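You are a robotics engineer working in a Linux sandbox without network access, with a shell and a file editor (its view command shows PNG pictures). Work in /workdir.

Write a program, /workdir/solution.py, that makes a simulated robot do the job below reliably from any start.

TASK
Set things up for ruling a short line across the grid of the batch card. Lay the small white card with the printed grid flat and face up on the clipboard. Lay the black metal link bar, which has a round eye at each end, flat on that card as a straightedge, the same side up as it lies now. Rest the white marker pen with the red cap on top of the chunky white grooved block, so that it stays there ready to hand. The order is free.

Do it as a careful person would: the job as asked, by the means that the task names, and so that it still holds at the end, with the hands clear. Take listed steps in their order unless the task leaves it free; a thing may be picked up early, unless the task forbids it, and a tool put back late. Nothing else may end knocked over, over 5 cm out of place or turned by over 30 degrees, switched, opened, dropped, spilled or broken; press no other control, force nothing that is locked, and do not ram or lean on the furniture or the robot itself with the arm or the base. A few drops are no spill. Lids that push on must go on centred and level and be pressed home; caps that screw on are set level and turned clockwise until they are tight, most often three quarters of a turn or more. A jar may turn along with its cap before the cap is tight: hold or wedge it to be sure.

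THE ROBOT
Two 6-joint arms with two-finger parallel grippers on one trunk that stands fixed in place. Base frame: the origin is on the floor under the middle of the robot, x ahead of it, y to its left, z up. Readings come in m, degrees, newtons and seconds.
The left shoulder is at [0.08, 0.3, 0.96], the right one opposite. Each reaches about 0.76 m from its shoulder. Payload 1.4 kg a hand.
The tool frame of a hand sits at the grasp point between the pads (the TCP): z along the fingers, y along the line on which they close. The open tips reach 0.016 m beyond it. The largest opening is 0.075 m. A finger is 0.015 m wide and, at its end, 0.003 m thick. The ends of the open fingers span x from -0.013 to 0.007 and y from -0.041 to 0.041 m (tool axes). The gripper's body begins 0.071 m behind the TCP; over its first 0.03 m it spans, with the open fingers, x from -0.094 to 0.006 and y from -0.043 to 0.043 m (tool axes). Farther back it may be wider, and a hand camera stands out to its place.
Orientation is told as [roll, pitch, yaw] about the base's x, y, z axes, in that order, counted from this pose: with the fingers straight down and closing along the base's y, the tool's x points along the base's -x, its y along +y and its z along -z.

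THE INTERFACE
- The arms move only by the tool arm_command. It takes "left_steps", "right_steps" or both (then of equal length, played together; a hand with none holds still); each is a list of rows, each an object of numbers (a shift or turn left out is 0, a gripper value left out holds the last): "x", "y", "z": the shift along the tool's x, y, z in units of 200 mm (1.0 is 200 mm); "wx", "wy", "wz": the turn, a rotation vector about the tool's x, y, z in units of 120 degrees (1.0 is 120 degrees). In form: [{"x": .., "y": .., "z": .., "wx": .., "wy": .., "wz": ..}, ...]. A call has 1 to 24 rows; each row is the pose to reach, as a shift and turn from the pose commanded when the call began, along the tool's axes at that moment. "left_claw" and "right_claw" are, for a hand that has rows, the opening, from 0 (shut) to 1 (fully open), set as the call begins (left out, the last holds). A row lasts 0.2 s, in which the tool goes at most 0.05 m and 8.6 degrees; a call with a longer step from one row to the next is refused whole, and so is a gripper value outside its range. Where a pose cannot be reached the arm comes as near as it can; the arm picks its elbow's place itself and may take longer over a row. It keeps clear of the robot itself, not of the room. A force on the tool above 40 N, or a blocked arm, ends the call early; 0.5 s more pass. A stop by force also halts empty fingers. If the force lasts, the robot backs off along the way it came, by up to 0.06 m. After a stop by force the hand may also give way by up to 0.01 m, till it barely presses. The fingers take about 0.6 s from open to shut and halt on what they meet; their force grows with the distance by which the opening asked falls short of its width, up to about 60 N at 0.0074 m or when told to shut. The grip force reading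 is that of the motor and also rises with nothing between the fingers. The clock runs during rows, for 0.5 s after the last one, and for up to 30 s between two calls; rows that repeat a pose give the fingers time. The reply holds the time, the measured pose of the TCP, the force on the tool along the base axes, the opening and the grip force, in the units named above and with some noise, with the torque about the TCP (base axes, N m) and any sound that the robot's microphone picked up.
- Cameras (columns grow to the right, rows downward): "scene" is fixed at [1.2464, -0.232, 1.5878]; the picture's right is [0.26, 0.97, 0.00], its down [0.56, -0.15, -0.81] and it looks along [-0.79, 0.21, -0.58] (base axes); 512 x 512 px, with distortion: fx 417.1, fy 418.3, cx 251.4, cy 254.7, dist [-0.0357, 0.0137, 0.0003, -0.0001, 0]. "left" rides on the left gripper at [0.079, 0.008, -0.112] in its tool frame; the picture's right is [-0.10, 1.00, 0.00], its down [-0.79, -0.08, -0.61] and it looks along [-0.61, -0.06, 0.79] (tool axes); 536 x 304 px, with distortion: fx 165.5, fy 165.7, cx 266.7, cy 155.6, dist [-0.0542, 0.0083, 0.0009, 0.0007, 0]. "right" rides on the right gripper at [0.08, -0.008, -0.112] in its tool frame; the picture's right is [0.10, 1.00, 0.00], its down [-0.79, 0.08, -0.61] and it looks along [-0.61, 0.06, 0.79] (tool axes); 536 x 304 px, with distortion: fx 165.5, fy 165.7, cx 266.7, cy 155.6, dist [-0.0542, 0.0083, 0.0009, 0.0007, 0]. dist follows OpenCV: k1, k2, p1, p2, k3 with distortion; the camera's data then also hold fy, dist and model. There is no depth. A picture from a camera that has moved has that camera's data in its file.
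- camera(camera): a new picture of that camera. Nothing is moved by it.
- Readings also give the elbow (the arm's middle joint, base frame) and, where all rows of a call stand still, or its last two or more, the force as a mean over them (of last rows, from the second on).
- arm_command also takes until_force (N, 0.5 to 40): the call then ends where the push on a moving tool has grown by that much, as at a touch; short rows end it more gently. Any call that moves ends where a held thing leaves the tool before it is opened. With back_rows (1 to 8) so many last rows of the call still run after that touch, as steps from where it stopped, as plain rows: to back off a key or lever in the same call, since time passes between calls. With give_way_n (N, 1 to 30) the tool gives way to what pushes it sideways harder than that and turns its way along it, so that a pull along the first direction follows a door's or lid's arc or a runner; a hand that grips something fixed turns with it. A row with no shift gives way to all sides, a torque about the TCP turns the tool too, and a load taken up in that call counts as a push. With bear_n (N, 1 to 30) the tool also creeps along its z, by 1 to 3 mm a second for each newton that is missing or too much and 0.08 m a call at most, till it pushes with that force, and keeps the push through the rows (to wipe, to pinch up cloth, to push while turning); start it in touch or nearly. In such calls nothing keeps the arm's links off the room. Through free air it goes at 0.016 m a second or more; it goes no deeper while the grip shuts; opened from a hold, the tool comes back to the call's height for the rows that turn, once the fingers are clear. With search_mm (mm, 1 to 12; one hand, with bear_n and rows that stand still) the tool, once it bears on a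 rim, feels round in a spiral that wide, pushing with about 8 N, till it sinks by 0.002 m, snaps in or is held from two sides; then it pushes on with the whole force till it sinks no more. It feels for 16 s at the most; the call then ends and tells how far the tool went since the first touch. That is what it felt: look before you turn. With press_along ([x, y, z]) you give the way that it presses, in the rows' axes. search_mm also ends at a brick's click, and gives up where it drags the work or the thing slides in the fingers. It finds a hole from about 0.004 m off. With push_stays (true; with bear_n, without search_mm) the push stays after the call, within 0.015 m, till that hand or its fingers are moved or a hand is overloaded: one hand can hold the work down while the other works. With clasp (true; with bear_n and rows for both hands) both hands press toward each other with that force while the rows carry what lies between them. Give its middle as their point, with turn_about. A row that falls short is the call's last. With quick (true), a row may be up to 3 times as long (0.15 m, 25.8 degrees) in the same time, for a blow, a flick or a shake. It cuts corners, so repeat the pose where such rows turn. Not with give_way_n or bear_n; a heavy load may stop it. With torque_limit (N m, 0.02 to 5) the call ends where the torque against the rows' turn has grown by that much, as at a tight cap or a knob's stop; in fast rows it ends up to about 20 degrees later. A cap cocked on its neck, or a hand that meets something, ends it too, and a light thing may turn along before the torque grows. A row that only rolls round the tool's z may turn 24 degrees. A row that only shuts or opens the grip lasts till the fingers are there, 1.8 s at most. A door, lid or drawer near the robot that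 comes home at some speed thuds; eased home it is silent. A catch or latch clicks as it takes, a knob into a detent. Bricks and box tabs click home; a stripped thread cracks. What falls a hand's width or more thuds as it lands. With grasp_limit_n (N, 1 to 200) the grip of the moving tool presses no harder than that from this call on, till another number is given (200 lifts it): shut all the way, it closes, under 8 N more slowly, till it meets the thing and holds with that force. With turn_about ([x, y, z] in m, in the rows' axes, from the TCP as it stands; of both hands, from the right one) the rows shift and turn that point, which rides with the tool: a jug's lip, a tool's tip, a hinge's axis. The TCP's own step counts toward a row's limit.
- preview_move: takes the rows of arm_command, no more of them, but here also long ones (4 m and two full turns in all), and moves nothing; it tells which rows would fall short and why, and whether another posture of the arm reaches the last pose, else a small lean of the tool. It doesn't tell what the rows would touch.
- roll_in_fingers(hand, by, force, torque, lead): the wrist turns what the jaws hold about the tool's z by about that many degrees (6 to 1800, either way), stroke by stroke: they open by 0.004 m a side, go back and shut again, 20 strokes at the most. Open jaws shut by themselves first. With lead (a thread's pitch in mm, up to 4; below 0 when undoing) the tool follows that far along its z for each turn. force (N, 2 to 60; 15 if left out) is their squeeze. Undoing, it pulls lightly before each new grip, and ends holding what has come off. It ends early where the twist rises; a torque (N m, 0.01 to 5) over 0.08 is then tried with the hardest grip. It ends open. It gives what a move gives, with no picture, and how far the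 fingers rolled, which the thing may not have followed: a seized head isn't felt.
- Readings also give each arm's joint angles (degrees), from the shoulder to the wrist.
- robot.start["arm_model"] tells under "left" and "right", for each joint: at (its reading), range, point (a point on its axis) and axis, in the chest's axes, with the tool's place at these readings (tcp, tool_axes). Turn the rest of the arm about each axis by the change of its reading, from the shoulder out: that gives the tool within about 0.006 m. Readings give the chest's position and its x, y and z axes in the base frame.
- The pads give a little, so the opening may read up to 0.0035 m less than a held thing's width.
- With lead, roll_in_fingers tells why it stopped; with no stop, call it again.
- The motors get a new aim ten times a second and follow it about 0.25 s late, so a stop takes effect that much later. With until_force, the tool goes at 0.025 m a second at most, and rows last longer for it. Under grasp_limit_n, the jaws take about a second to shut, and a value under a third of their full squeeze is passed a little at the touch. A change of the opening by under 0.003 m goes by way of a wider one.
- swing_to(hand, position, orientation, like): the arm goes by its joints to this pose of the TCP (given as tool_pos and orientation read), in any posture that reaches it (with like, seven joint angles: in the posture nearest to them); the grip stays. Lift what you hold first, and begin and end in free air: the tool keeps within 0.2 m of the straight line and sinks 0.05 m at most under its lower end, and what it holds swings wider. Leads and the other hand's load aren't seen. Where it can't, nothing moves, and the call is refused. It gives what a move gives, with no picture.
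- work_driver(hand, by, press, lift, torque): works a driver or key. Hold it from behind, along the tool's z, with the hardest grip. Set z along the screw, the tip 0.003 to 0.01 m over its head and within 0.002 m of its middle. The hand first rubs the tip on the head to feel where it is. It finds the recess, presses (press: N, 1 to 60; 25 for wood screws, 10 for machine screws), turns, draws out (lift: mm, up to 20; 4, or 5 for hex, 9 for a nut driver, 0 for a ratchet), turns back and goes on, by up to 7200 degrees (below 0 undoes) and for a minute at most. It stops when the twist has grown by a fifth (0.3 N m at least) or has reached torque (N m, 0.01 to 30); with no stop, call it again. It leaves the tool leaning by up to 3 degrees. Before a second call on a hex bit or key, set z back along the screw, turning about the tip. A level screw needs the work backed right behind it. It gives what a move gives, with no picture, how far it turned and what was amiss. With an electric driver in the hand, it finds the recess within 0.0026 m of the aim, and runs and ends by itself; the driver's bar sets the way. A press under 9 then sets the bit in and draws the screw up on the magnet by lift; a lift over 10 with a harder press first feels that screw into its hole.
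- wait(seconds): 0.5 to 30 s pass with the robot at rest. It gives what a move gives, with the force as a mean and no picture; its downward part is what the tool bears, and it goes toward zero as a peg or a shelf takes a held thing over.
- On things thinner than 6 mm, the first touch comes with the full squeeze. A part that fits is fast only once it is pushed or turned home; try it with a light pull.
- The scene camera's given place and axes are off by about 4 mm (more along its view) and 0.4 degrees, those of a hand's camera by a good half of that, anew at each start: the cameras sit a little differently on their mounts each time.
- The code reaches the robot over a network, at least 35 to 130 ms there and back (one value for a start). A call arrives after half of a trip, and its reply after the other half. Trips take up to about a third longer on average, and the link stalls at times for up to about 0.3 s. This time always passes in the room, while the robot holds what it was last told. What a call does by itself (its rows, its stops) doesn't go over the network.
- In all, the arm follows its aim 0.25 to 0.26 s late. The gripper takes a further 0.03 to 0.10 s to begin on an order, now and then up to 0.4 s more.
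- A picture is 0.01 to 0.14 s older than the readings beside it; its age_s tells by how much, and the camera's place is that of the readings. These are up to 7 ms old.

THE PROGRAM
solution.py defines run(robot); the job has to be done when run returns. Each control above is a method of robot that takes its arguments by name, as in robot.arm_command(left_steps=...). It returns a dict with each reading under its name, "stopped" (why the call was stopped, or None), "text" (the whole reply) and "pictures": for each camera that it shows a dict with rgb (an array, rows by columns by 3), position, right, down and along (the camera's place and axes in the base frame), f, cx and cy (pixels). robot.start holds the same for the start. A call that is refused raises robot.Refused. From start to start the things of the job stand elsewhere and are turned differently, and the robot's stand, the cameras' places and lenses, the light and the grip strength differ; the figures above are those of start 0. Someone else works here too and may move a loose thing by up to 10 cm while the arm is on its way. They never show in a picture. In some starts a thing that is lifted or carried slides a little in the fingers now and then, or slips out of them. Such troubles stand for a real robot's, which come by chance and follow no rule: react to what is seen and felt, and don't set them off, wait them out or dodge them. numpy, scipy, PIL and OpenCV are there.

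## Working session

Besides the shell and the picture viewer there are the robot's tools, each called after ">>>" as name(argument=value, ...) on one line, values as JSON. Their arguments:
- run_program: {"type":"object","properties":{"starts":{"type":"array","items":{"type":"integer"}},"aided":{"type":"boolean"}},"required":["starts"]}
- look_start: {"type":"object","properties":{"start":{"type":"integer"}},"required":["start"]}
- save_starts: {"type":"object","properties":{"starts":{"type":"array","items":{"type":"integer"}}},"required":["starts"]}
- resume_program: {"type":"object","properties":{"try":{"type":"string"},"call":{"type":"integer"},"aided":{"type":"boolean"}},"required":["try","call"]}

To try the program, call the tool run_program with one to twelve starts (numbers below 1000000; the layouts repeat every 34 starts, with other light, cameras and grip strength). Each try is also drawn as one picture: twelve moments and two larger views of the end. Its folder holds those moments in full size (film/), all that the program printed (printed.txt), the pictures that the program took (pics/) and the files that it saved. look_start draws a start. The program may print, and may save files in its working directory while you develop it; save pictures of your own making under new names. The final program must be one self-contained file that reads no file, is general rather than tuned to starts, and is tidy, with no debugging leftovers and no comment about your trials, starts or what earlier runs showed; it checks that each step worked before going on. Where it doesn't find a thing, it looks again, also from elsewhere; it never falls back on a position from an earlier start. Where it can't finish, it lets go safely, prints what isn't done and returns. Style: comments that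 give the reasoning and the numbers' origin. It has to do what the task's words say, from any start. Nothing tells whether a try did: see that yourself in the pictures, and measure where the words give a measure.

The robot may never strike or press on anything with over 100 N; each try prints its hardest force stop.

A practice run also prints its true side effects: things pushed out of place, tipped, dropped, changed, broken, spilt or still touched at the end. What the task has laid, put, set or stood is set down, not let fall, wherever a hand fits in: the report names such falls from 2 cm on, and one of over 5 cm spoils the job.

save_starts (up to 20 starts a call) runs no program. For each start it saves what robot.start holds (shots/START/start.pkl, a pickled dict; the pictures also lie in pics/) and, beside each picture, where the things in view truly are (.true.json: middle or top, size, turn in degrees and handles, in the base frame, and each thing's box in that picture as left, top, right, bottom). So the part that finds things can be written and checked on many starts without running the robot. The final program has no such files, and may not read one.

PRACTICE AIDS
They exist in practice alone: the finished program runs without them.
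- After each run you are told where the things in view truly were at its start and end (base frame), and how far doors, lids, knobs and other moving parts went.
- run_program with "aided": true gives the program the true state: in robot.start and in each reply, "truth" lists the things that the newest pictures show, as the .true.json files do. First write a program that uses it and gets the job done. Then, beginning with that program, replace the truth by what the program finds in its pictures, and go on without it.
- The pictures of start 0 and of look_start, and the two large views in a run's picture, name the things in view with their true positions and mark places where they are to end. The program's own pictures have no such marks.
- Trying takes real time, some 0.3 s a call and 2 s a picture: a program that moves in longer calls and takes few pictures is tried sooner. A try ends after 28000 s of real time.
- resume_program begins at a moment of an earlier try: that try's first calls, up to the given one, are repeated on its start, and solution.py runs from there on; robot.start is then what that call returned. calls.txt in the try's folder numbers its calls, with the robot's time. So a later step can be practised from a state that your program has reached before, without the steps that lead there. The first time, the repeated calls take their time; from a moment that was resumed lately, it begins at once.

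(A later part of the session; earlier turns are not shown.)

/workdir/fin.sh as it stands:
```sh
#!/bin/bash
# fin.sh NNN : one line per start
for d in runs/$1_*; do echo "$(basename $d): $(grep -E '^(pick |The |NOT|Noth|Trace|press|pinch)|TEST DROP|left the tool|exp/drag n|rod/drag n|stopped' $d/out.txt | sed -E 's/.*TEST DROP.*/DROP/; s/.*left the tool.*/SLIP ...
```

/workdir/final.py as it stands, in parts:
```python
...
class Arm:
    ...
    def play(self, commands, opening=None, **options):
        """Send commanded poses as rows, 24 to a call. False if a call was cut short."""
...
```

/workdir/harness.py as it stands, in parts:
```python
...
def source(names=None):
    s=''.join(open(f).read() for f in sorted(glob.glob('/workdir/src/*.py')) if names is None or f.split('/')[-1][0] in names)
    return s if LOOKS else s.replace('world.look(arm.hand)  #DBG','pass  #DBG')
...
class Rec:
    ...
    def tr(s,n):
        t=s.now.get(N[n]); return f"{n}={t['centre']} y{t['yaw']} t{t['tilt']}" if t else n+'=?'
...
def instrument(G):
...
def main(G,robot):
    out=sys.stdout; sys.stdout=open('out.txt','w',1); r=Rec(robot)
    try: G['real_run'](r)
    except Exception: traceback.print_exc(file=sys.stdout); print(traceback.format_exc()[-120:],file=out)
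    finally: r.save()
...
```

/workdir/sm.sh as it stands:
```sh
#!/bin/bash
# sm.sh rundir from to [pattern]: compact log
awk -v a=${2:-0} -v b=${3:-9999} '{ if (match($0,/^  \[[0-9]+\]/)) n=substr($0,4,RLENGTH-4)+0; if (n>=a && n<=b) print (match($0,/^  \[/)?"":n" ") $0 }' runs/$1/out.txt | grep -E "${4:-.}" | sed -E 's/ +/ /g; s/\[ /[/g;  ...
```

>>> run_program(starts=[1028,1029,1030,1031,1032,1033], aided=true)

```text
start 1028: the program ran to its end; ended at 902 s after 457 calls; force stops 0; side effects: none; picture: runs/049_start1028/film.png
truly, at the start (base frame, m): index card middle [0.575, -0.338, 0.901], turned 32.0 degrees; clipboard middle [0.636, -0.013, 0.91], turned 2.0 degrees; link arm middle [0.653, 0.348, 0.907], turned 5.0 degrees; marker pen middle [0.62, 0.3, 0.909], turned 0.0 degrees; white nest block middle [0.633, 0.212, 0.935], turned -2.0 degrees; near fixture clamp middle [0.587, -0.537, 1.013], turned to 31.0 degrees (shut 0.0, open 95.0); black link arm bush middle [0.696, 0.352, 0.92], slid to 0.0 (shut 0.0, open 0.01); near fixture swing stop middle [0.72, -0.413, 1.043], turned to -90.0 degrees (shut -90.0, open 0.0); red tag middle [0.493, -0.095, 0.879], turned 0.0 degrees; sensor lead middle [0.781, -0.5, 0.931]; thin grey lead middle [0.794, 0.127, 0.906]
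truly, at the end (base frame, m): index card middle [0.594, 0.026, 0.906], turned 78.0 degrees; clipboard middle [0.632, -0.012, 0.91], turned 1.0 degrees; link arm middle [0.605, 0.336, 0.907], turned -1.0 degrees; marker pen middle [0.637, 0.188, 0.969], turned -2.0 degrees; white nest block middle [0.633, 0.212, 0.935], turned -2.0 degrees; red tag middle [0.493, -0.095, 0.879], turned 0.0 degrees; near fixture clamp middle [0.587, -0.537, 1.013], turned to 31.0 degrees (shut 0.0, open 95.0); black link arm bush middle [0.648, 0.335, 0.92], slid to 0.0 (shut 0.0, open 0.01); near fixture swing stop middle [0.72, -0.413, 1.043], turned to -90.0 degrees (shut -90.0, open 0.0)
truly, parts that move: near fixture clamp turns from 0 (shut) to 95 (open) degrees: 31 at the start, 31 to 31 on the way, 31 at the end; black link arm bush slides from 0 (shut) to 10 (open) mm: 0 at the start, 0 to 0 on the way, 0 at the end; near fixture swing stop turns from -90 (shut) to 0 (open) degrees: -90 at the start, -90 to -90 on the way, -90 at the end

start 1029: the program ran to its end; ended at 548 s after 301 calls; force stops 0; side effects: none; picture: runs/049_start1029/film.png
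truly, at the start (base frame, m): index card middle [0.578, -0.349, 0.901], turned 47.0 degrees; clipboard middle [0.636, -0.013, 0.91], turned 2.0 degrees; link arm middle [0.562, 0.357, 0.907], turned 11.0 degrees; marker pen middle [0.717, 0.363, 0.909], turned -138.0 degrees; white nest block middle [0.647, 0.223, 0.935], turned -1.0 degrees; black link arm bush middle [0.604, 0.366, 0.92], slid to 0.0 (shut 0.0, open 0.01); near fixture clamp middle [0.587, -0.537, 1.013], turned to 31.0 degrees (shut 0.0, open 95.0); near fixture swing stop middle [0.72, -0.413, 1.043], turned to -90.0 degrees (shut -90.0, open 0.0); red tag middle [0.493, -0.095, 0.879], turned 0.0 degrees; purple nutrunner bit middle [0.546, -0.85, 0.889], turned to 0.0 degrees (shut 0.0, open 360.0); sensor lead middle [0.781, -0.5, 0.931]; thin grey lead middle [0.794, 0.124, 0.906]
truly, at the end (base frame, m): index card middle [0.642, -0.076, 0.906], turned 93.0 degrees; clipboard middle [0.641, -0.013, 0.91], turned 3.0 degrees; link arm middle [0.647, -0.074, 0.914], turned 121.0 degrees; marker pen middle [0.643, 0.194, 0.97], turned -172.0 degrees; white nest block middle [0.647, 0.223, 0.935], turned 0.0 degrees; red tag middle [0.493, -0.095, 0.879], turned 0.0 degrees; near fixture clamp middle [0.587, -0.537, 1.013], turned to 31.0 degrees (shut 0.0, open 95.0); near fixture swing stop middle [0.72, -0.413, 1.043], turned to -90.0 degrees (shut -90.0, open 0.0); black link arm bush middle [0.625, -0.037, 0.927], slid to 0.0 (shut 0.0, open 0.01)
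truly, parts that move: black link arm bush slides from 0 (shut) to 10 (open) mm: 0 at the start, 0 to 0 on the way, 0 at the end; near fixture clamp turns from 0 (shut) to 95 (open) degrees: 31 at the start, 31 to 31 on the way, 31 at the end; near fixture swing stop turns from -90 (shut) to 0 (open) degrees: -90 at the start, -90 to -90 on the way, -90 at the end; purple nutrunner bit turns from 0 (shut) to 360 (open) degrees: 0 at the start, 0 to 0 on the way, 0 at the end

start 1030: the program ran to its end; ended at 836 s after 284 calls; force stops 0; side effects: link tipped; link on the floor; link was dropped, not set down; picture: runs/049_start1030/film.png
truly, at the start (base frame, m): index card middle [0.588, -0.237, 0.901], turned 88.0 degrees; clipboard middle [0.636, 0.038, 0.91], turned 2.0 degrees; link arm middle [0.672, 0.422, 0.907], turned 27.0 degrees; marker pen middle [0.62, 0.35, 0.909], turned 0.0 degrees; white nest block middle [0.597, 0.283, 0.935], turned 180.0 degrees; red tag middle [0.493, -0.045, 0.879], turned 0.0 degrees; near fixture clamp middle [0.587, -0.487, 1.013], turned to 31.0 degrees (shut 0.0, open 95.0); near fixture swing stop middle [0.72, -0.363, 1.043], turned to -90.0 degrees (shut -90.0, open 0.0); round sensor connector middle [0.732, -0.126, 0.911], turned 7.0 degrees; sensor lead middle [0.781, -0.45, 0.931]; black link arm bush middle [0.711, 0.441, 0.92], slid to 0.0 (shut 0.0, open 0.01)
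truly, at the end (base frame, m): index card middle [0.608, 0.066, 0.906], turned 157.0 degrees; clipboard middle [0.634, 0.036, 0.91], turned 2.0 degrees; link arm middle [0.395, 0.631, 0.014], turned 131.0 degrees; marker pen middle [0.562, 0.302, 0.97], turned -1.0 degrees; white nest block middle [0.597, 0.279, 0.935], turned -178.0 degrees; near fixture clamp middle [0.587, -0.487, 1.013], turned to 31.0 degrees (shut 0.0, open 95.0); red tag middle [0.493, -0.045, 0.879], turned 0.0 degrees; near fixture swing stop middle [0.72, -0.363, 1.043], turned to -90.0 degrees (shut -90.0, open 0.0)
truly, parts that move: near fixture clamp turns from 0 (shut) to 95 (open) degrees: 31 at the start, 31 to 31 on the way, 31 at the end; near fixture swing stop turns from -90 (shut) to 0 (open) degrees: -90 at the start, -90 to -90 on the way, -90 at the end; black link arm bush slides from 0 (shut) to 10 (open) mm: 0 at the start, 0 to 0 on the way, 0 at the end

start 1031: the program ran to its end; ended at 1119 s after 462 calls; force stops 0; side effects: none; picture: runs/049_start1031/film.png
truly, at the start (base frame, m): index card middle [0.577, -0.312, 0.901], turned -64.0 degrees; clipboard middle [0.636, -0.013, 0.91], turned 2.0 degrees; link arm middle [0.643, 0.373, 0.907], turned 141.0 degrees; marker pen middle [0.62, 0.3, 0.909], turned 0.0 degrees; white nest block middle [0.645, 0.204, 0.935], turned 0.0 degrees; red tag middle [0.493, -0.095, 0.879], turned 0.0 degrees; black link arm bush middle [0.609, 0.4, 0.92], slid to 0.0 (shut 0.0, open 0.01); near fixture clamp middle [0.587, -0.537, 1.013], turned to 31.0 degrees (shut 0.0, open 95.0); round sensor connector middle [0.735, -0.195, 0.907], turned 9.0 degrees; near fixture swing stop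 middle [0.72, -0.413, 1.043], turned to -90.0 degrees (shut -90.0, open 0.0); thin grey lead middle [0.794, 0.115, 0.906]; sensor lead middle [0.781, -0.5, 0.931]
truly, at the end (base frame, m): index card middle [0.605, -0.065, 0.906], turned -71.0 degrees; clipboard middle [0.637, -0.012, 0.91], turned 2.0 degrees; link arm middle [0.607, -0.077, 0.914], turned 116.0 degrees; marker pen middle [0.598, 0.156, 0.911], turned -1.0 degrees; white nest block middle [0.645, 0.204, 0.935], turned 0.0 degrees; red tag middle [0.493, -0.095, 0.879], turned 0.0 degrees; near fixture clamp middle [0.587, -0.537, 1.013], turned to 31.0 degrees (shut 0.0, open 95.0); black link arm bush middle [0.588, -0.038, 0.927], slid to 0.0 (shut 0.0, open 0.01); near fixture swing stop middle [0.72, -0.413, 1.043], turned to -90.0 degrees (shut -90.0, open 0.0)
truly, parts that move: black link arm bush slides from 0 (shut) to 10 (open) mm: 0 at the start, 0 to 0 on the way, 0 at the end; near fixture clamp turns from 0 (shut) to 95 (open) degrees: 31 at the start, 31 to 31 on the way, 31 at the end; near fixture swing stop turns from -90 (shut) to 0 (open) degrees: -90 at the start, -90 to -90 on the way, -90 at the end

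start 1032: the program ran to its end; ended at 574 s after 305 calls; force stops 0; side effects: none; picture: runs/049_start1032/film.png
truly, at the start (base frame, m): index card middle [0.605, -0.337, 0.901], turned -37.0 degrees; clipboard middle [0.636, -0.063, 0.91], turned 2.0 degrees; link arm middle [0.657, 0.32, 0.907], turned -14.0 degrees; marker pen middle [0.568, 0.244, 0.909], turned 171.0 degrees; white nest block middle [0.645, 0.154, 0.935], turned 0.0 degrees; red tag middle [0.493, -0.145, 0.879], turned 0.0 degrees; black link arm bush middle [0.699, 0.309, 0.92], slid to 0.0 (shut 0.0, open 0.01); round sensor connector middle [0.735, -0.245, 0.907], turned 9.0 degrees; near fixture clamp middle [0.587, -0.587, 1.013], turned to 31.0 degrees (shut 0.0, open 95.0); near fixture swing stop middle [0.72, -0.463, 1.043], turned to -90.0 degrees (shut -90.0, open 0.0)
truly, at the end (base frame, m): index card middle [0.585, -0.053, 0.906], turned -61.0 degrees; clipboard middle [0.636, -0.062, 0.91], turned 2.0 degrees; link arm middle [0.584, -0.058, 0.914], turned -46.0 degrees; marker pen middle [0.632, 0.132, 0.969], turned 180.0 degrees; white nest block middle [0.645, 0.154, 0.935], turned 0.0 degrees; red tag middle [0.493, -0.145, 0.879], turned 0.0 degrees; near fixture clamp middle [0.587, -0.587, 1.013], turned to 31.0 degrees (shut 0.0, open 95.0); black link arm bush middle [0.614, -0.089, 0.927], slid to 0.0 (shut 0.0, open 0.01); near fixture swing stop middle [0.72, -0.463, 1.043], turned to -90.0 degrees (shut -90.0, open 0.0)
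truly, parts that move: black link arm bush slides from 0 (shut) to 10 (open) mm: 0 at the start, 0 to 0 on the way, 0 at the end; near fixture clamp turns from 0 (shut) to 95 (open) degrees: 31 at the start, 31 to 31 on the way, 31 at the end; near fixture swing stop turns from -90 (shut) to 0 (open) degrees: -90 at the start, -90 to -90 on the way, -90 at the end

start 1033: the program ran to its end; ended at 882 s after 311 calls; force stops 0; side effects: link tipped; link was dropped, not set down; picture: runs/049_start1033/film.png
truly, at the start (base frame, m): index card middle [0.594, -0.314, 0.901], turned 91.0 degrees; clipboard middle [0.636, -0.013, 0.91], turned 2.0 degrees; link arm middle [0.578, 0.375, 0.907], turned 1.0 degrees; marker pen middle [0.685, 0.339, 0.909], turned 68.0 degrees; white nest block middle [0.645, 0.204, 0.935], turned 0.0 degrees; red tag middle [0.493, -0.095, 0.879], turned 0.0 degrees; black link arm bush middle [0.621, 0.376, 0.92], slid to 0.0 (shut 0.0, open 0.01); near fixture clamp middle [0.587, -0.537, 1.013], turned to 31.0 degrees (shut 0.0, open 95.0); round sensor connector middle [0.735, -0.195, 0.907], turned 9.0 degrees; near fixture swing stop middle [0.72, -0.413, 1.043], turned to -90.0 degrees (shut -90.0, open 0.0); thin grey lead middle [0.794, 0.115, 0.906]; sensor lead middle [0.781, -0.5, 0.931]
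truly, at the end (base frame, m): index card middle [0.605, -0.004, 0.906], turned 110.0 degrees; clipboard middle [0.636, -0.012, 0.91], turned 2.0 degrees; link arm middle [0.603, 0.093, 0.92], turned -18.0 degrees; marker pen middle [0.642, 0.188, 0.968], turned 2.0 degrees; white nest block middle [0.645, 0.204, 0.935], turned 0.0 degrees; red tag middle [0.493, -0.095, 0.879], turned 0.0 degrees; near fixture clamp middle [0.587, -0.537, 1.013], turned to 31.0 degrees (shut 0.0, open 95.0); near fixture swing stop middle [0.72, -0.413, 1.043], turned to -90.0 degrees (shut -90.0, open 0.0); black link arm bush middle [0.642, 0.072, 0.93], slid to 0.0 (shut 0.0, open 0.01)
truly, parts that move: black link arm bush slides from 0 (shut) to 10 (open) mm: 0 at the start, 0 to 0 on the way, 0 at the end; near fixture clamp turns from 0 (shut) to 95 (open) degrees: 31 at the start, 31 to 31 on the way, 31 at the end; near fixture swing stop turns from -90 (shut) to 0 (open) degrees: -90 at the start, -90 to -90 on the way, -90 at the end
```

```bash
cd /workdir && ./fin.sh 049; for s in 1030 1033; do echo == $s; ./sm.sh 049_start$s 90 300 'pick |TRUE (link|block)|spot link[^N]* ok|DROP|take' | cut -c1-110 | head -32; done
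```

```text
049_start1028: p P DROP p p m3f DROP m2f l0h DROP l0h l20f DROP l0h l0h l20f SLIP l0h SLIP l0h l20f l17h drag344 l7h l22f l16h drag412 l3h c+ m+ NOT DONE: the link is not on the card: it cannot be got to stay there. 
049_start1029: p P DROP p p m7f DROP m2f m2f l0h l17f DROP l11h DROP l3h l17f c+ m+ l+ 
049_start1030: p P DROP p P l3f DROP m3f SLIP DROP m2f DROP m3f c+ NOT DONE: the link is not on the card: the link cannot be found. m+ 
049_start1031: p P DROP p p l7f DROP m0f DROP m6f DROP m64f m87f m67f m87f m68f m76f m86f m66f m69f m75f m76f m86f right 1f left 1f left 1f c+ l+ NOT DONE: the marker is not on the block: it cannot be got to stay there. 
049_start1032: p P DROP p l2f DROP down 12f down 8f down 2f down 2f m0f DROP m0f DROP m0f c+ l+ m+ 
049_start1033: p P DROP p p l1f DROP l3h l1f DROP m11f DROP m1f DROP m4f c+ NOT DONE: the link is not on the card: the link cannot be found. m+ 
== 1030
119 spot link ok 0.83 [668 425 900] 27 err [-3 3] 0
119 pick link 3 final_places [1 2 18] -10 42.0
122 spot link ok 0.79 [670 424 900] 27 err [-2 2] -0
 [128] 244s pick_up/take/grip n4 [671 428 920] lead [-3 -0 -13] 2 F [-3 0 1] w 20 8 
132 TEST DROP
137 TRUE link=[0.395, 0.631, 0.014] y131 t90
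172 pick marker 3 final_places [-15 2 19] -15 33.0
 [186] 511s pick_up/take/grip n4 [601 371 918] lead [-4 -2 -13] 1 F [1 1 3] w 15 13 
190 TEST DROP
195 pick marker 2 final_places [-29 0 17] 0 36.0
 [204] 542s pick_up/take/grip n4 [513 373 915] lead [-4 2 -13] 1 F [-1 -1 3] w 15 19 
208 TEST DROP
217 pick marker 3 final_places [-29 0 17] 0 36.0
 [232] 581s pick_up/take/grip n4 [479 348 879] lead [-7 -4 -7] 2 F [-4 0 1] w 14 20 
236 TRUE block=[0.597, 0.279, 0.935] y-178 t0
== 1033
104 spot link ok 0.83 [578 377 900] 1 err [-0 2] -0
104 pick link 1 final_places [0 -0 17] 5 48.0
107 spot link ok 0.75 [576 377 900] 0 err [-2 2] -1
 [113] 213s pick_up/take/grip n4 [580 374 915] lead [-3 1 -12] 1 F [-2 0 2] w 20 13 
117 TEST DROP
122 TRUE link=[0.582, 0.285, 0.907] y11 t0
123 spot link ok 0.87 [582 285 900] 11 err [-0 0] -0
126 spot link ok 0.86 [581 285 900] 11 err [-0 0] -0
126 pick link 3 handy_places [2 2 19] -10 27.0
129 spot link ok 0.84 [581 285 900] 11 err [-0 0] -0
 [135] 256s pick_up/take/grip n4 [587 289 920] lead [-1 0 -13] 1 F [-1 0 4] w 20 12 
139 TRUE link=[0.575, 0.355, 0.939] y1 t5
150 TRUE link=[0.578, 0.357, 0.907] y2 t0
150 spot link ok 0.86 [577 358 900] 1 err [-0 1] -1
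150 pick link 1 final_places [0 -0 17] 5 48.0
153 spot link ok 0.75 [576 358 900] 1 err [-1 1] -1
 [159] 292s pick_up/take/grip n4 [581 356 916] lead [-4 -0 -12] 1 F [-3 1 2] w 20 11 
163 TEST DROP
168 TRUE link=[0.603, 0.093, 0.92] y-18 t39
203 pick marker 11 final_places [-54 5 20] -25 18.0
 [218] 555s pick_up/take/grip n4 [659 293 921] lead [-2 -0 -14] 1 F [-8 0 0] w 15 32 
222 TEST DROP
227 pick marker 1 final_places [3 1 18] -10 39.0
 [236] 586s pick_up/take/grip n4 [597 298 918] lead [-2 0 -13] 1 F [-5 1 2] w 15 14 
240 TEST DROP
245 pick marker 4 final_places [2 -1 17] 10 51.0
 [252] 617s pick_up/take/grip n4 [612 173 974] lead [0 1 -2] 0 F [-5 1 0] w 17 11 
```

```bash
cd /workdir && cat >> harness.py <<'E'

def link_rig(G,robot,count=6):
    """test rig: the fingers open once on each carry of the link; after each recovery it is put back on the bench"""
    g=np.random.default_rng(int(abs(robot.start['pictures']['scene']['f'])*1000)); A=G['Arm']; play=A.play; plan=[]
    def p3(s,c,opening=None,**k):
        f=sys._getframe(1)
        while f and f.f_code.co_name!='bring_over': f=f.f_back
        if f and s.holding and plan and f.f_locals['support']=='card' and len(c)>9:
            P=G['place'](np.array(c)); d=np.cumsum(np.linalg.norm(np.diff(P,axis=0),axis=1)); n=max(1,int(np.searchsorted(d,plan.pop()*d[-1])))
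            play(s,c[:n],opening,**k); s.world.loads[s.hand]=G['NO_LOAD']; play(s,c[n:n+2],s.width+.008); print('      TEST DROP'); return False
        return play(s,c,opening,**k)
    A.play=p3
    def go(r):
        w=G['World'](r); left,right=A(w,'left'),A(w,'right'); G['survey'](left,right); G['attempt'](right,'card'); G['withdraw'](right)
        if G['effort'](left,'link')>G['effort'](left,'marker'): G['attempt'](left,'marker')
        for i in range(count):
            plan.append(g.uniform(.1,.8)); print('CYCLE',i,round(plan[0],2)); t=G['attempt'](left,'link'); print('RESULT',t,r.tr('link'),r.tr('card'))
            if t or i==count-1: break
            c,grip,width=G['plan_move'](left,'link',G['handy_places'])
            if G['pick_up'](left,'link',grip,width,True): G['set_down'](left,'link',grip,G['handy_places'])
            plan.clear()
    G['real_run']=go; main(G,robot)
E
cat > devlink.py <<'E'
import sys; sys.path.insert(0,'/workdir')
import harness
open('all.py','w').write(harness.source())
exec(compile(harness.source(),'all.py','exec')); harness.instrument(globals())
def run(robot): harness.link_rig(globals(),robot)
E
cat > cyc.sh <<'E'
#!/bin/bash
# cyc.sh NNN : one line per rig cycle: where the link fell, the picks, the result
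for d in runs/$1_*; do echo $(basename $d); awk '{ if (match($0,/^  \[[0-9]+\]/)) n=substr($0,4,RLENGTH-4)+0 } /^CYCLE/{printf "  %s @%s", $3,n; on=1; d=0} /TEST DROP|left the tool/{d=1} on&&d&&/TRUE link/{sub(/.*link=/,""); gsub(/0\./,""); printf " fell%s", $0; d=0} on&&/^pick/{s=$0; sub(/^pick /,"",s); sub(/link, bush /,"",s); sub(/link /,"l",s); sub(/\.[0-9] /,"",s); sub(/(inal|andy)_places.*/,"",s); printf " %s", s} on&&/\/drag n/{printf " drag"} /^RESULT/{on=0; if ($2=="None") print " OK"; else print " FAIL",n,$2,$3,$4,$5,$6} /^Traceback/{print "CRASH"}' $d/out.txt | cut -c1-200; done
E
chmod +x cyc.sh; cp devlink.py solution.py
```

```text
(no output)
```

>>> run_program(starts=[1034,1035,1036,1038,1040,1044,1052,1057], aided=true)

```text
start 1034: the program ran to its end; ended at 402 s after 126 calls; force stops 0; side effects: link on the floor; link was dropped, not set down; picture: runs/050_start1034/film.png
truly, at the start (base frame, m): index card middle [0.554, -0.344, 0.901], turned 141.0 degrees; clipboard middle [0.636, -0.013, 0.91], turned 2.0 degrees; link arm middle [0.569, 0.341, 0.907], turned 95.0 degrees; marker pen middle [0.701, 0.311, 0.909], turned 172.0 degrees; white nest block middle [0.645, 0.204, 0.935], turned 0.0 degrees; black link arm bush middle [0.565, 0.384, 0.92], slid to 0.0 (shut 0.0, open 0.01); near fixture clamp middle [0.587, -0.537, 1.013], turned to 31.0 degrees (shut 0.0, open 95.0); near fixture swing stop middle [0.72, -0.413, 1.043], turned to -90.0 degrees (shut -90.0, open 0.0); purple nutrunner bit middle [0.546, -0.85, 0.889], turned to 0.0 degrees (shut 0.0, open 360.0); red tag middle [0.493, -0.095, 0.879], turned 0.0 degrees; sensor lead middle [0.781, -0.5, 0.931]; thin grey lead middle [0.794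, 0.115, 0.906]
truly, at the end (base frame, m): index card middle [0.611, 0.012, 0.906], turned 150.0 degrees; clipboard middle [0.635, -0.013, 0.91], turned 2.0 degrees; marker pen middle [0.701, 0.311, 0.909], turned 172.0 degrees; white nest block middle [0.645, 0.204, 0.935], turned 0.0 degrees; red tag middle [0.493, -0.095, 0.879], turned 0.0 degrees; near fixture clamp middle [0.587, -0.537, 1.013], turned to 31.0 degrees (shut 0.0, open 95.0); near fixture swing stop middle [0.72, -0.413, 1.043], turned to -90.0 degrees (shut -90.0, open 0.0)
truly, parts that move: black link arm bush slides from 0 (shut) to 10 (open) mm: 0 at the start, 0 to 0 on the way, 0 at the end; near fixture clamp turns from 0 (shut) to 95 (open) degrees: 31 at the start, 31 to 31 on the way, 31 at the end; near fixture swing stop turns from -90 (shut) to 0 (open) degrees: -90 at the start, -90 to -90 on the way, -90 at the end; purple nutrunner bit turns from 0 (shut) to 360 (open) degrees: 0 at the start, 0 to 0 on the way, 0 at the end

start 1035: the program ran to its end; ended at 925 s after 401 calls; force stops 0; side effects: link tipped; link was dropped, not set down; picture: runs/050_start1035/film.png
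truly, at the start (base frame, m): index card middle [0.519, -0.43, 0.901], turned -30.0 degrees; clipboard middle [0.586, -0.063, 0.91], turned 2.0 degrees; link arm middle [0.527, 0.312, 0.907], turned 171.0 degrees; marker pen middle [0.519, 0.252, 0.909], turned -171.0 degrees; white nest block middle [0.595, 0.154, 0.935], turned 0.0 degrees; black link arm bush middle [0.485, 0.319, 0.92], slid to 0.0 (shut 0.0, open 0.01); near fixture clamp middle [0.537, -0.587, 1.013], turned to 31.0 degrees (shut 0.0, open 95.0); near fixture swing stop middle [0.67, -0.463, 1.043], turned to -90.0 degrees (shut -90.0, open 0.0); red tag middle [0.443, -0.145, 0.879], turned 0.0 degrees; sensor lead middle [0.731, -0.55, 0.931]; thin grey lead middle [0.744, 0.065, 0.906]; round sensor connector middle [0.685, -0.245, 0.907], turned 9.0 degrees
truly, at the end (base frame, m): index card middle [0.571, -0.047, 0.906], turned -29.0 degrees; clipboard middle [0.586, -0.063, 0.91], turned 2.0 degrees; link arm middle [0.578, 0.214, 0.914], turned 168.0 degrees; marker pen middle [0.489, 0.205, 0.909], turned 180.0 degrees; white nest block middle [0.592, 0.155, 0.935], turned -1.0 degrees; red tag middle [0.443, -0.145, 0.879], turned 0.0 degrees; black link arm bush middle [0.539, 0.235, 0.917], slid to 0.0 (shut 0.0, open 0.01); near fixture clamp middle [0.537, -0.587, 1.013], turned to 31.0 degrees (shut 0.0, open 95.0); near fixture swing stop middle [0.67, -0.463, 1.043], turned to -90.0 degrees (shut -90.0, open 0.0); round sensor connector middle [0.677, -0.252, 0.907], turned 6.0 degrees
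truly, parts that move: black link arm bush slides from 0 (shut) to 10 (open) mm: 0 at the start, 0 to 0 on the way, 0 at the end; near fixture clamp turns from 0 (shut) to 95 (open) degrees: 31 at the start, 31 to 31 on the way, 31 at the end; near fixture swing stop turns from -90 (shut) to 0 (open) degrees: -90 at the start, -90 to -90 on the way, -90 at the end

start 1036: the program ran to its end; ended at 404 s after 121 calls; force stops 0; side effects: link tipped; link was dropped, not set down; picture: runs/050_start1036/film.png
truly, at the start (base frame, m): index card middle [0.518, -0.308, 0.901], turned 78.0 degrees; clipboard middle [0.586, -0.013, 0.91], turned 2.0 degrees; link arm middle [0.541, 0.374, 0.907], turned 168.0 degrees; marker pen middle [0.57, 0.3, 0.909], turned 0.0 degrees; white nest block middle [0.586, 0.219, 0.935], turned -178.0 degrees; black link arm bush middle [0.499, 0.384, 0.92], slid to 0.0 (shut 0.0, open 0.01); near fixture clamp middle [0.537, -0.537, 1.013], turned to 31.0 degrees (shut 0.0, open 95.0); red tag middle [0.443, -0.095, 0.879], turned 0.0 degrees; near fixture swing stop middle [0.67, -0.413, 1.043], turned to -90.0 degrees (shut -90.0, open 0.0); sensor lead middle [0.731, -0.5, 0.931]
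truly, at the end (base frame, m): index card middle [0.554, 0.002, 0.906], turned 148.0 degrees; clipboard middle [0.582, -0.021, 0.91], turned 2.0 degrees; link arm middle [0.545, 0.323, 0.914], turned -166.0 degrees; marker pen middle [0.57, 0.289, 0.908], turned 5.0 degrees; white nest block middle [0.586, 0.219, 0.935], turned -178.0 degrees; black link arm bush middle [0.506, 0.301, 0.917], slid to 0.0 (shut 0.0, open 0.01); red tag middle [0.443, -0.095, 0.879], turned 0.0 degrees; near fixture clamp middle [0.537, -0.537, 1.013], turned to 31.0 degrees (shut 0.0, open 95.0); near fixture swing stop middle [0.67, -0.413, 1.043], turned to -90.0 degrees (shut -90.0, open 0.0); round sensor connector middle [0.68, -0.187, 0.911], turned 8.0 degrees
truly, parts that move: black link arm bush slides from 0 (shut) to 10 (open) mm: 0 at the start, 0 to 0 on the way, 0 at the end; near fixture clamp turns from 0 (shut) to 95 (open) degrees: 31 at the start, 31 to 31 on the way, 31 at the end; near fixture swing stop turns from -90 (shut) to 0 (open) degrees: -90 at the start, -90 to -90 on the way, -90 at the end

start 1038: the program ran to its end; ended at 525 s after 215 calls; force stops 0; side effects: link tipped; link was dropped, not set down; picture: runs/050_start1038/film.png
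truly, at the start (base frame, m): index card middle [0.555, -0.358, 0.901], turned 174.0 degrees; clipboard middle [0.636, -0.012, 0.91], turned 2.0 degrees; link arm middle [0.69, 0.377, 0.907], turned -168.0 degrees; marker pen middle [0.596, 0.358, 0.909], turned -90.0 degrees; white nest block middle [0.584, 0.218, 0.935], turned 2.0 degrees; near fixture clamp middle [0.587, -0.537, 1.013], turned to 31.0 degrees (shut 0.0, open 95.0); black link arm bush middle [0.648, 0.368, 0.92], slid to 0.0 (shut 0.0, open 0.01); near fixture swing stop middle [0.72, -0.413, 1.043], turned to -90.0 degrees (shut -90.0, open 0.0); red tag middle [0.493, -0.095, 0.879], turned 0.0 degrees; purple nutrunner bit middle [0.546, -0.85, 0.889], turned to 0.0 degrees (shut 0.0, open 360.0); sensor lead middle [0.781, -0.5, 0.931]
truly, at the end (base frame, m): index card middle [0.613, 0.017, 0.906], turned 159.0 degrees; clipboard middle [0.633, -0.012, 0.91], turned 3.0 degrees; link arm middle [0.637, 0.167, 0.914], turned -174.0 degrees; marker pen middle [0.587, 0.358, 0.908], turned -89.0 degrees; white nest block middle [0.602, 0.224, 0.935], turned 0.0 degrees; red tag middle [0.493, -0.095, 0.879], turned 0.0 degrees; black link arm bush middle [0.596, 0.15, 0.917], slid to 0.0 (shut 0.0, open 0.01); near fixture clamp middle [0.587, -0.537, 1.013], turned to 31.0 degrees (shut 0.0, open 95.0); near fixture swing stop middle [0.72, -0.413, 1.043], turned to -90.0 degrees (shut -90.0, open 0.0)
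truly, parts that move: near fixture clamp turns from 0 (shut) to 95 (open) degrees: 31 at the start, 31 to 31 on the way, 31 at the end; black link arm bush slides from 0 (shut) to 10 (open) mm: 0 at the start, 0 to 0 on the way, 0 at the end; near fixture swing stop turns from -90 (shut) to 0 (open) degrees: -90 at the start, -90 to -90 on the way, -90 at the end; purple nutrunner bit turns from 0 (shut) to 360 (open) degrees: 0 at the start, 0 to 0 on the way, 0 at the end

start 1040: the program ran to its end; ended at 1047 s after 466 calls; force stops 0; side effects: none; picture: runs/050_start1040/film.png
truly, at the start (base frame, m): index card middle [0.679, -0.301, 0.901], turned -87.0 degrees; clipboard middle [0.686, -0.013, 0.91], turned 2.0 degrees; link arm middle [0.602, 0.39, 0.907], turned -10.0 degrees; marker pen middle [0.741, 0.297, 0.909], turned -9.0 degrees; white nest block middle [0.695, 0.204, 0.935], turned 0.0 degrees; red tag middle [0.543, -0.095, 0.879], turned 0.0 degrees; black link arm bush middle [0.644, 0.382, 0.92], slid to 0.0 (shut 0.0, open 0.01); near fixture clamp middle [0.637, -0.537, 1.013], turned to 31.0 degrees (shut 0.0, open 95.0); round sensor connector middle [0.785, -0.195, 0.907], turned 9.0 degrees; near fixture swing stop middle [0.77, -0.413, 1.043], turned to -90.0 degrees (shut -90.0, open 0.0)
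truly, at the end (base frame, m): index card middle [0.672, 0.001, 0.906], turned -42.0 degrees; clipboard middle [0.685, -0.015, 0.91], turned 2.0 degrees; link arm middle [0.68, 0.009, 0.914], turned -26.0 degrees; marker pen middle [0.741, 0.297, 0.909], turned -9.0 degrees; white nest block middle [0.695, 0.204, 0.935], turned 0.0 degrees; red tag middle [0.543, -0.095, 0.879], turned 0.0 degrees; near fixture clamp middle [0.637, -0.537, 1.013], turned to 31.0 degrees (shut 0.0, open 95.0)
truly, parts that move: black link arm bush slides from 0 (shut) to 10 (open) mm: 0 at the start, 0 to 0 on the way, 0 at the end; near fixture clamp turns from 0 (shut) to 95 (open) degrees: 31 at the start, 31 to 31 on the way, 31 at the end; near fixture swing stop turns from -90 (shut) to 0 (open) degrees: -90 at the start, -90 to -90 on the way, -90 at the end

start 1044: the program ran to its end; ended at 1456 s after 613 calls; force stops 0; side effects: link was dropped, not set down; picture: runs/050_start1044/film.png
truly, at the start (base frame, m): index card middle [0.592, -0.254, 0.901], turned -128.0 degrees; clipboard middle [0.636, 0.037, 0.91], turned 2.0 degrees; link arm middle [0.607, 0.415, 0.907], turned 0.0 degrees; marker pen middle [0.586, 0.351, 0.909], turned 16.0 degrees; white nest block middle [0.645, 0.254, 0.935], turned 0.0 degrees; red tag middle [0.493, -0.045, 0.879], turned 0.0 degrees; black link arm bush middle [0.65, 0.415, 0.92], slid to 0.0 (shut 0.0, open 0.01); near fixture clamp middle [0.587, -0.487, 1.013], turned to 31.0 degrees (shut 0.0, open 95.0); near fixture swing stop middle [0.72, -0.363, 1.043], turned to -90.0 degrees (shut -90.0, open 0.0); round sensor connector middle [0.735, -0.145, 0.907], turned 9.0 degrees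; sensor lead middle [0.781, -0.45, 0.931]; thin grey lead middle [0.794, 0.165, 0.906]
truly, at the end (base frame, m): index card middle [0.62, 0.052, 0.906], turned -31.0 degrees; clipboard middle [0.635, 0.032, 0.91], turned 3.0 degrees; link arm middle [0.62, 0.133, 0.921], turned -18.0 degrees; marker pen middle [0.671, 0.357, 0.908], turned 42.0 degrees; white nest block middle [0.646, 0.253, 0.935], turned -1.0 degrees; near fixture clamp middle [0.587, -0.487, 1.013], turned to 31.0 degrees (shut 0.0, open 95.0); red tag middle [0.493, -0.045, 0.879], turned 0.0 degrees; near fixture swing stop middle [0.72, -0.363, 1.043], turned to -90.0 degrees (shut -90.0, open 0.0); black link arm bush middle [0.661, 0.117, 0.929], slid to 0.0 (shut 0.0, open 0.01)
truly, parts that move: black link arm bush slides from 0 (shut) to 10 (open) mm: 0 at the start, 0 to 0 on the way, 0 at the end; near fixture clamp turns from 0 (shut) to 95 (open) degrees: 31 at the start, 31 to 31 on the way, 31 at the end; near fixture swing stop turns from -90 (shut) to 0 (open) degrees: -90 at the start, -90 to -90 on the way, -90 at the end

start 1052: the program ran to its end; ended at 533 s after 194 calls; force stops 0; side effects: link tipped; link was dropped, not set down; picture: runs/050_start1052/film.png
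truly, at the start (base frame, m): index card middle [0.553, -0.286, 0.901], turned -9.0 degrees; clipboard middle [0.636, -0.012, 0.91], turned 2.0 degrees; link arm middle [0.596, 0.374, 0.907], turned 0.0 degrees; marker pen middle [0.62, 0.3, 0.909], turned 0.0 degrees; white nest block middle [0.614, 0.22, 0.935], turned -4.0 degrees; red tag middle [0.493, -0.095, 0.879], turned 0.0 degrees; black link arm bush middle [0.639, 0.374, 0.92], slid to 0.0 (shut 0.0, open 0.01); near fixture clamp middle [0.587, -0.537, 1.013], turned to 31.0 degrees (shut 0.0, open 95.0); round sensor connector middle [0.732, -0.176, 0.911], turned 7.0 degrees; near fixture swing stop middle [0.72, -0.413, 1.043], turned to -90.0 degrees (shut -90.0, open 0.0); thin grey lead middle [0.79, 0.129, 0.906]; sensor lead middle [0.781, -0.5, 0.931]
truly, at the end (base frame, m): index card middle [0.611, 0.009, 0.906], turned -22.0 degrees; clipboard middle [0.634, -0.013, 0.91], turned 2.0 degrees; link arm middle [0.603, 0.144, 0.928], turned -23.0 degrees; marker pen middle [0.62, 0.3, 0.909], turned 0.0 degrees; white nest block middle [0.614, 0.22, 0.935], turned -4.0 degrees; red tag middle [0.493, -0.095, 0.879], turned 0.0 degrees; near fixture clamp middle [0.587, -0.537, 1.013], turned to 31.0 degrees (shut 0.0, open 95.0); black link arm bush middle [0.647, 0.136, 0.931], slid to 0.0 (shut 0.0, open 0.01); near fixture swing stop middle [0.72, -0.413, 1.043], turned to -90.0 degrees (shut -90.0, open 0.0)
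truly, parts that move: black link arm bush slides from 0 (shut) to 10 (open) mm: 0 at the start, 0 to 0 on the way, 0 at the end; near fixture clamp turns from 0 (shut) to 95 (open) degrees: 31 at the start, 31 to 31 on the way, 31 at the end; near fixture swing stop turns from -90 (shut) to 0 (open) degrees: -90 at the start, -90 to -90 on the way, -90 at the end

start 1057: the program ran to its end; ended at 945 s after 451 calls; force stops 0; side effects: link tipped; link was dropped, not set down; picture: runs/050_start1057/film.png
truly, at the start (base frame, m): index card middle [0.521, -0.278, 0.901], turned -53.0 degrees; clipboard middle [0.555, 0.046, 0.91], turned 179.0 degrees; link arm middle [0.627, 0.421, 0.907], turned 175.0 degrees; marker pen middle [0.507, 0.397, 0.909], turned -88.0 degrees; white nest block middle [0.542, 0.268, 0.935], turned -180.0 degrees; near fixture clamp middle [0.537, -0.487, 1.013], turned to 31.0 degrees (shut 0.0, open 95.0); black link arm bush middle [0.584, 0.425, 0.92], slid to 0.0 (shut 0.0, open 0.01); red tag middle [0.443, -0.045, 0.879], turned 0.0 degrees; near fixture swing stop middle [0.67, -0.363, 1.043], turned to -90.0 degrees (shut -90.0, open 0.0); sensor lead middle [0.731, -0.45, 0.931]; purple nutrunner bit middle [0.496, -0.8, 0.889], turned to 0.0 degrees (shut 0.0, open 360.0)
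truly, at the end (base frame, m): index card middle [0.54, 0.09, 0.907], turned -27.0 degrees; clipboard middle [0.555, 0.046, 0.91], turned 180.0 degrees; link arm middle [0.562, 0.333, 0.914], turned 180.0 degrees; marker pen middle [0.494, 0.395, 0.908], turned -126.0 degrees; white nest block middle [0.542, 0.269, 0.935], turned -179.0 degrees; near fixture clamp middle [0.537, -0.487, 1.013], turned to 31.0 degrees (shut 0.0, open 95.0); red tag middle [0.443, -0.045, 0.879], turned 0.0 degrees; near fixture swing stop middle [0.67, -0.363, 1.043], turned to -90.0 degrees (shut -90.0, open 0.0); round sensor connector middle [0.689, -0.157, 0.907], turned 3.0 degrees
truly, parts that move: near fixture clamp turns from 0 (shut) to 95 (open) degrees: 31 at the start, 31 to 31 on the way, 31 at the end; black link arm bush slides from 0 (shut) to 10 (open) mm: 0 at the start, 0 to 0 on the way, 0 at the end; near fixture swing stop turns from -90 (shut) to 0 (open) degrees: -90 at the start, -90 to -90 on the way, -90 at the end; purple nutrunner bit turns from 0 (shut) to 360 (open) degrees: 0 at the start, 0 to 0 on the way, 0 at the end
```

```bash
cd /workdir && ./cyc.sh 050
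```

```text
050_start1034
  0.28 @64 l6f fell[183, 252, 007] y38.0 t0 FAIL 126 the link cannot be found
050_start1035
  0.36 @61 l0f fell[546, 268, 907] y167.0 t0 l13f drag l0f OK
  0.25 @155 l0f fell[605, 285, 907] y-173.0 t0 l0f fell[6, 258, 907] y161.0 t0 l0f OK
  0.78 @238 l0f fell[575, 06, 926] y159.0 t0 l5f OK
  0.27 @310 l0f fell[614, 293, 907] y177.0 t0 l0f fell[578, 214, 914] y169.0 t90 down 70f FAIL 401 the link cannot be found
050_start1036
  0.32 @59 l0f fell[545, 323, 914] y-166.0 t90 FAIL 121 the link cannot be found
050_start1038
  0.15 @62 l0f fell[677, 369, 907] y169.0 t0 l0f OK
  0.69 @149 l0f fell[637, 167, 914] y-174.0 t90 left 89f down 146f down 230f FAIL 215 it lies where the hand
050_start1040
  0.56 @89 l3f l3f l3f l3f l3f l3f fell[616, 246, 968] y-96.0 t89 down 18f down 20f l13f OK
  0.4 @226 left 3f left 3f left 3f fell[638, 013, 921] y-41.0 t90 left 1f left 1f l10f left 1f left 1f left 1f left 1f left 1f left 1f OK
  0.75 @374 l5f fell[652, 109, 926] y-21.0 t0 l13f FAIL 466 the card cannot be found
050_start1044
  0.24 @61 l0f l0f fell[654, 387, 914] y-7.0 t90 down 12f drag down 1f OK
  0.58 @165 l0f fell[598, 224, 967] y-7.0 t2 l5f OK
  0.36 @232 l0f fell[572, 348, 918] y-12.0 t11 l10f OK
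  0.79 @299 OK
  0.71 @327 l34f fell[597, 159, 926] y19.0 t0 l7f OK
  0.73 @398 l6f l2f l7f fell[62, 133, 921] y-18.0 t15 right 17f l9f right 20f l10f right 18f l10f l10f right 18f l7f l10f right 19f FAIL 613 it cannot be got to
050_start1052
  0.56 @61 l0f fell[607, 186, 968] y16.0 t9 l4f OK
  0.6 @142 l0f fell[603, 144, 928] y-23.0 t129 FAIL 194 the link cannot be found
050_start1057
  0.25 @72 l0f fell[623, 409, 914] y155.0 t173 down 1f down 1f l0f fell[533, 091, 915] y157.0 t1 OK
  0.57 @192 l0f l0f fell[589, 242, 974] y168.0 t8 l1f OK
  0.33 @270 l0f fell[577, 365, 914] y180 t173 down 1f fell[562, 333, 914] y180 t173 l3f l3f l3f l3f l3f l3f l3f l3f l3f l3f l3f l3f FAIL 451 it cannot be got to
```

```bash
cd /workdir && for f in $(grep -l "left the tool" runs/*/out.txt); do awk -v f=$(echo $f | cut -d/ -f2) '/^pick /{n=$2 $4} /^pinch/{n="card"} /left the tool/{s=$0; sub(/lead.*/,"",s); sub(/.*n[0-9]+ /,"",s); d=1} d&&/TRUE (link|marker|card)/&&index(n,substr($2,1,4)){print f,substr(n,1,9),s,$2,$3,$4,$5,$6; d=0}' $f; done | sed 's/  */ /g'; ./sm.sh 050_start1040 89 150 'pick |TRUE|spot link|take|touch|travel' | cut -c1-110 | head -40
```

```text
016_start8 card [ 474.1 -346.4 926.2] card=[0.535, -0.336, 0.911] y43.0 t14
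017_start8 linkfinal [ 609.7 196.7 1024.7] link=[0.324, 0.443, 0.014] y115.0 t90
022_start20 linkfinal [ 618. 297. 1016.7] link=[0.519, 0.222, 0.014] y-111.0 t90
027_start30 linkfinal [641.8 91.9 969.6] link=[0.65, 0.072, 0.914] y-30.0 t0
027_start30 markerfin [661.4 345.1 993.3] marker=[0.698, 0.338, 0.909] y-5.0 t0
027_start33 linkfinal [654.4 421.5 954.3] link=[0.569, 0.701, 0.007] y-62.0 t0
029_start40 linkfinal [ 596.8 234.1 1020.5] link=[0.628, 0.324, 0.907] y9.0 t0
029_start40 linkfinal [ 565.7 196.5 1017.6] link=[0.597, 0.209, 0.977] y-14.0 t12
029_start44 linkfinal [762.8 421.3 932.2] link=[0.775, 0.395, 0.907] y75.0 t0
029_start46 markerfin [ 611.7 177.3 1016.4] marker=[0.59, 0.233, 0.91] y167.0 t36
029_start46 markerfin [ 626.1 150.8 1022.2] marker=[0.652, 0.229, 0.909] y169.0 t18
029_start8 linkfinal [653.3 348.5 942.7] link=[0.647, 0.349, 0.907] y5.0 t0
029_start8 linkfinal [650.3 348.9 945. ] link=[0.642, 0.35, 0.907] y7.0 t0
031_start44 linkfinal [ 637.4 303.9 1021.4] link=[0.663, 0.396, 0.907] y24.0 t0
033_start47 linkhandy [606.1 342.4 958.6] link=[0.604, 0.348, 0.907] y11.0 t0
047_start1012 linkfinal [618.1 56.2 983.4] link=[0.636, 0.067, 0.92] y-41.0 t8
047_start1015 linkfinal [688.6 315. 962.1] link=[0.698, 0.313, 0.907] y175.0 t0
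048_start1017 linkfinal [508.6 325.9 947.8] link=[0.504, 0.327, 0.907] y-23.0 t0
048_start1017 linkfinal [504.1 326.4 951. ] link=[0.498, 0.326, 0.907] y-21.0 t0
048_start1018 linkfinal [597.8 376.9 944.9] link=[0.586, -0.018, 0.941] y-19.0 t1
048_start1027 linkfinal [698.1 373.1 943. ] link=[0.708, 0.373, 0.907] y-174.0 t0
049_start1028 linkfinal [ 562.5 315.3 1000. ] link=[0.577, 0.343, 0.907] y-1.0 t0
049_start1028 linkhandy [578.1 341.9 943.5] link=[0.56, 0.342, 0.907] y-1.0 t0
049_start1030 markerfin [ 540.4 324. 1037.6] marker=[0.541, 0.361, 0.909] y-24.0 t144
050_start1035 linkfinal [ 533.5 249. 1020.5] link=[0.546, 0.268, 0.907] y167.0 t0
050_start1035 linkfinal [607. 289.1 955.1] link=[0.605, 0.285, 0.907] y-173.0 t0
050_start1035 linkfinal [614.4 288.9 959.5] link=[0.614, 0.293, 0.907] y177.0 t0
050_start1057 linkfinal [539.6 93.3 965.6] link=[0.533, 0.091, 0.915] y157.0 t1
050_start1057 link,down [ 531.9 194.7 1013.6] link=[0.562, 0.333, 0.914] y180.0 t173
 [89] 154s travel/move n16 [302 -330 1009] lead [-2 0 0] 0 F [0 -1 1] w 75 0 
 [90] 159s travel/move n12 [580 210 1003] lead [1 -1 -3] 0 F [-8 2 -4] w 75 0 
 [93] 165s travel/move n14 [640 211 1032] lead [1 -2 -3] 0 F [-6 2 -3] w 75 0 
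 [97] 174s travel/move n25 [622 187 1022] lead [-0 1 7] 0 F [4 0 0] w 75 0 
 [100] 180s travel/move n16 [603 37 1003] lead [2 -2 -3] 0 F [-10 6 -4] w 75 0 
 [103] 186s travel/move n15 [560 410 990] lead [0 1 8] 1 F [1 0 -2] w 75 0 
105 spot link ok 0.74 [602 391 900] -9 err [0 1] 1
105 pick link 3 final_places [-9 -0 16] 5 51.0
 [106] 192s travel/move n10 [593 392 955] lead [-0 -0 2] 0 F [4 1 1] w 54 0 
108 spot link ok 0.54 [620 383 900] -11 err [18 -6] -1
 [109] 198s travel/move n9 [579 385 1002] lead [0 -1 -3] 0 F [-8 -1 -3] w 75 0 
111 spot link ok 0.79 [600 390 900] -10 err [-1 0] -0
111 pick link 3 final_places [-9 -0 16] 5 51.0
 [112] 204s travel/move n9 [591 390 955] lead [-0 0 2] 0 F [4 1 2] w 55 0 
114 spot link ok 0.56 [618 384 900] -12 err [16 -5] -2
 [115] 210s travel/move n9 [577 365 1003] lead [1 -0 -3] 0 F [-7 0 -4] w 74 0 
117 spot link ok 0.84 [601 390 900] -10 err [-0 0] 0
117 pick link 3 final_places [-9 -0 16] 5 51.0
 [118] 216s travel/move n9 [591 390 953] lead [0 0 4] 0 F [5 1 0] w 54 0 
120 spot link ok 0.54 [618 385 900] -11 err [16 -4] -1
 [121] 222s travel/move n7 [577 366 1002] lead [0 -1 -2] 0 F [-9 0 -3] w 74 0 
123 spot link ok 0.84 [601 390 900] -10 err [-0 0] 0
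123 pick link 3 final_places [-9 -0 16] 5 51.0
 [124] 228s travel/move n9 [592 390 954] lead [-0 1 3] 0 F [5 1 1] w 55 0 
126 spot link ok 0.55 [618 384 900] -12 err [16 -5] -2
 [127] 234s travel/move n9 [578 365 1001] lead [0 -1 -1] 0 F [-10 -1 -5] w 75 0 
129 spot link ok 0.84 [601 390 900] -10 err [-0 0] 0
129 pick link 3 final_places [-9 -0 16] 5 51.0
 [130] 240s travel/move n9 [592 390 954] lead [-0 1 3] 0 F [5 1 1] w 54 0 
132 spot link ok 0.54 [618 384 900] -12 err [16 -5] -2
 [133] 245s travel/move n9 [577 366 1001] lead [0 -1 -2] 0 F [-8 0 -4] w 74 0 
135 spot link ok 0.84 [601 390 900] -10 err [-0 0] -0
135 pick link 3 final_places [-9 -0 16] 5 51.0
 [136] 251s travel/move n9 [593 390 955] lead [-1 0 2] 0 F [5 1 2] w 54 0 
138 spot link ok 0.55 [617 384 900] -12 err [15 -5] -2
 [143] 260s pick_up/touch_down n7 [608 385 926] lead [-1 -1 -8] 0 F [0 1 3] w 54 0 
 [144] 261s pick_up/touch_down n1 [608 385 921] lead [-1 -1 -8] 0 F [1 1 2] w 54 0 
 [145] 261s pick_up/touch_down n1 [608 385 917] lead [-1 -0 -9] 1 F [1 0 1] w 54 0 
 [146] 262s pick_up/touch_down n1 [608 385 917] lead [-1 -0 -14] 1 F [-5 0 3] w 54 0 
 [147] 266s pick_up/take/grip n4 [610 385 916] lead [-2 -0 -13] 1 F [-2 0 2] w 20 8 
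```

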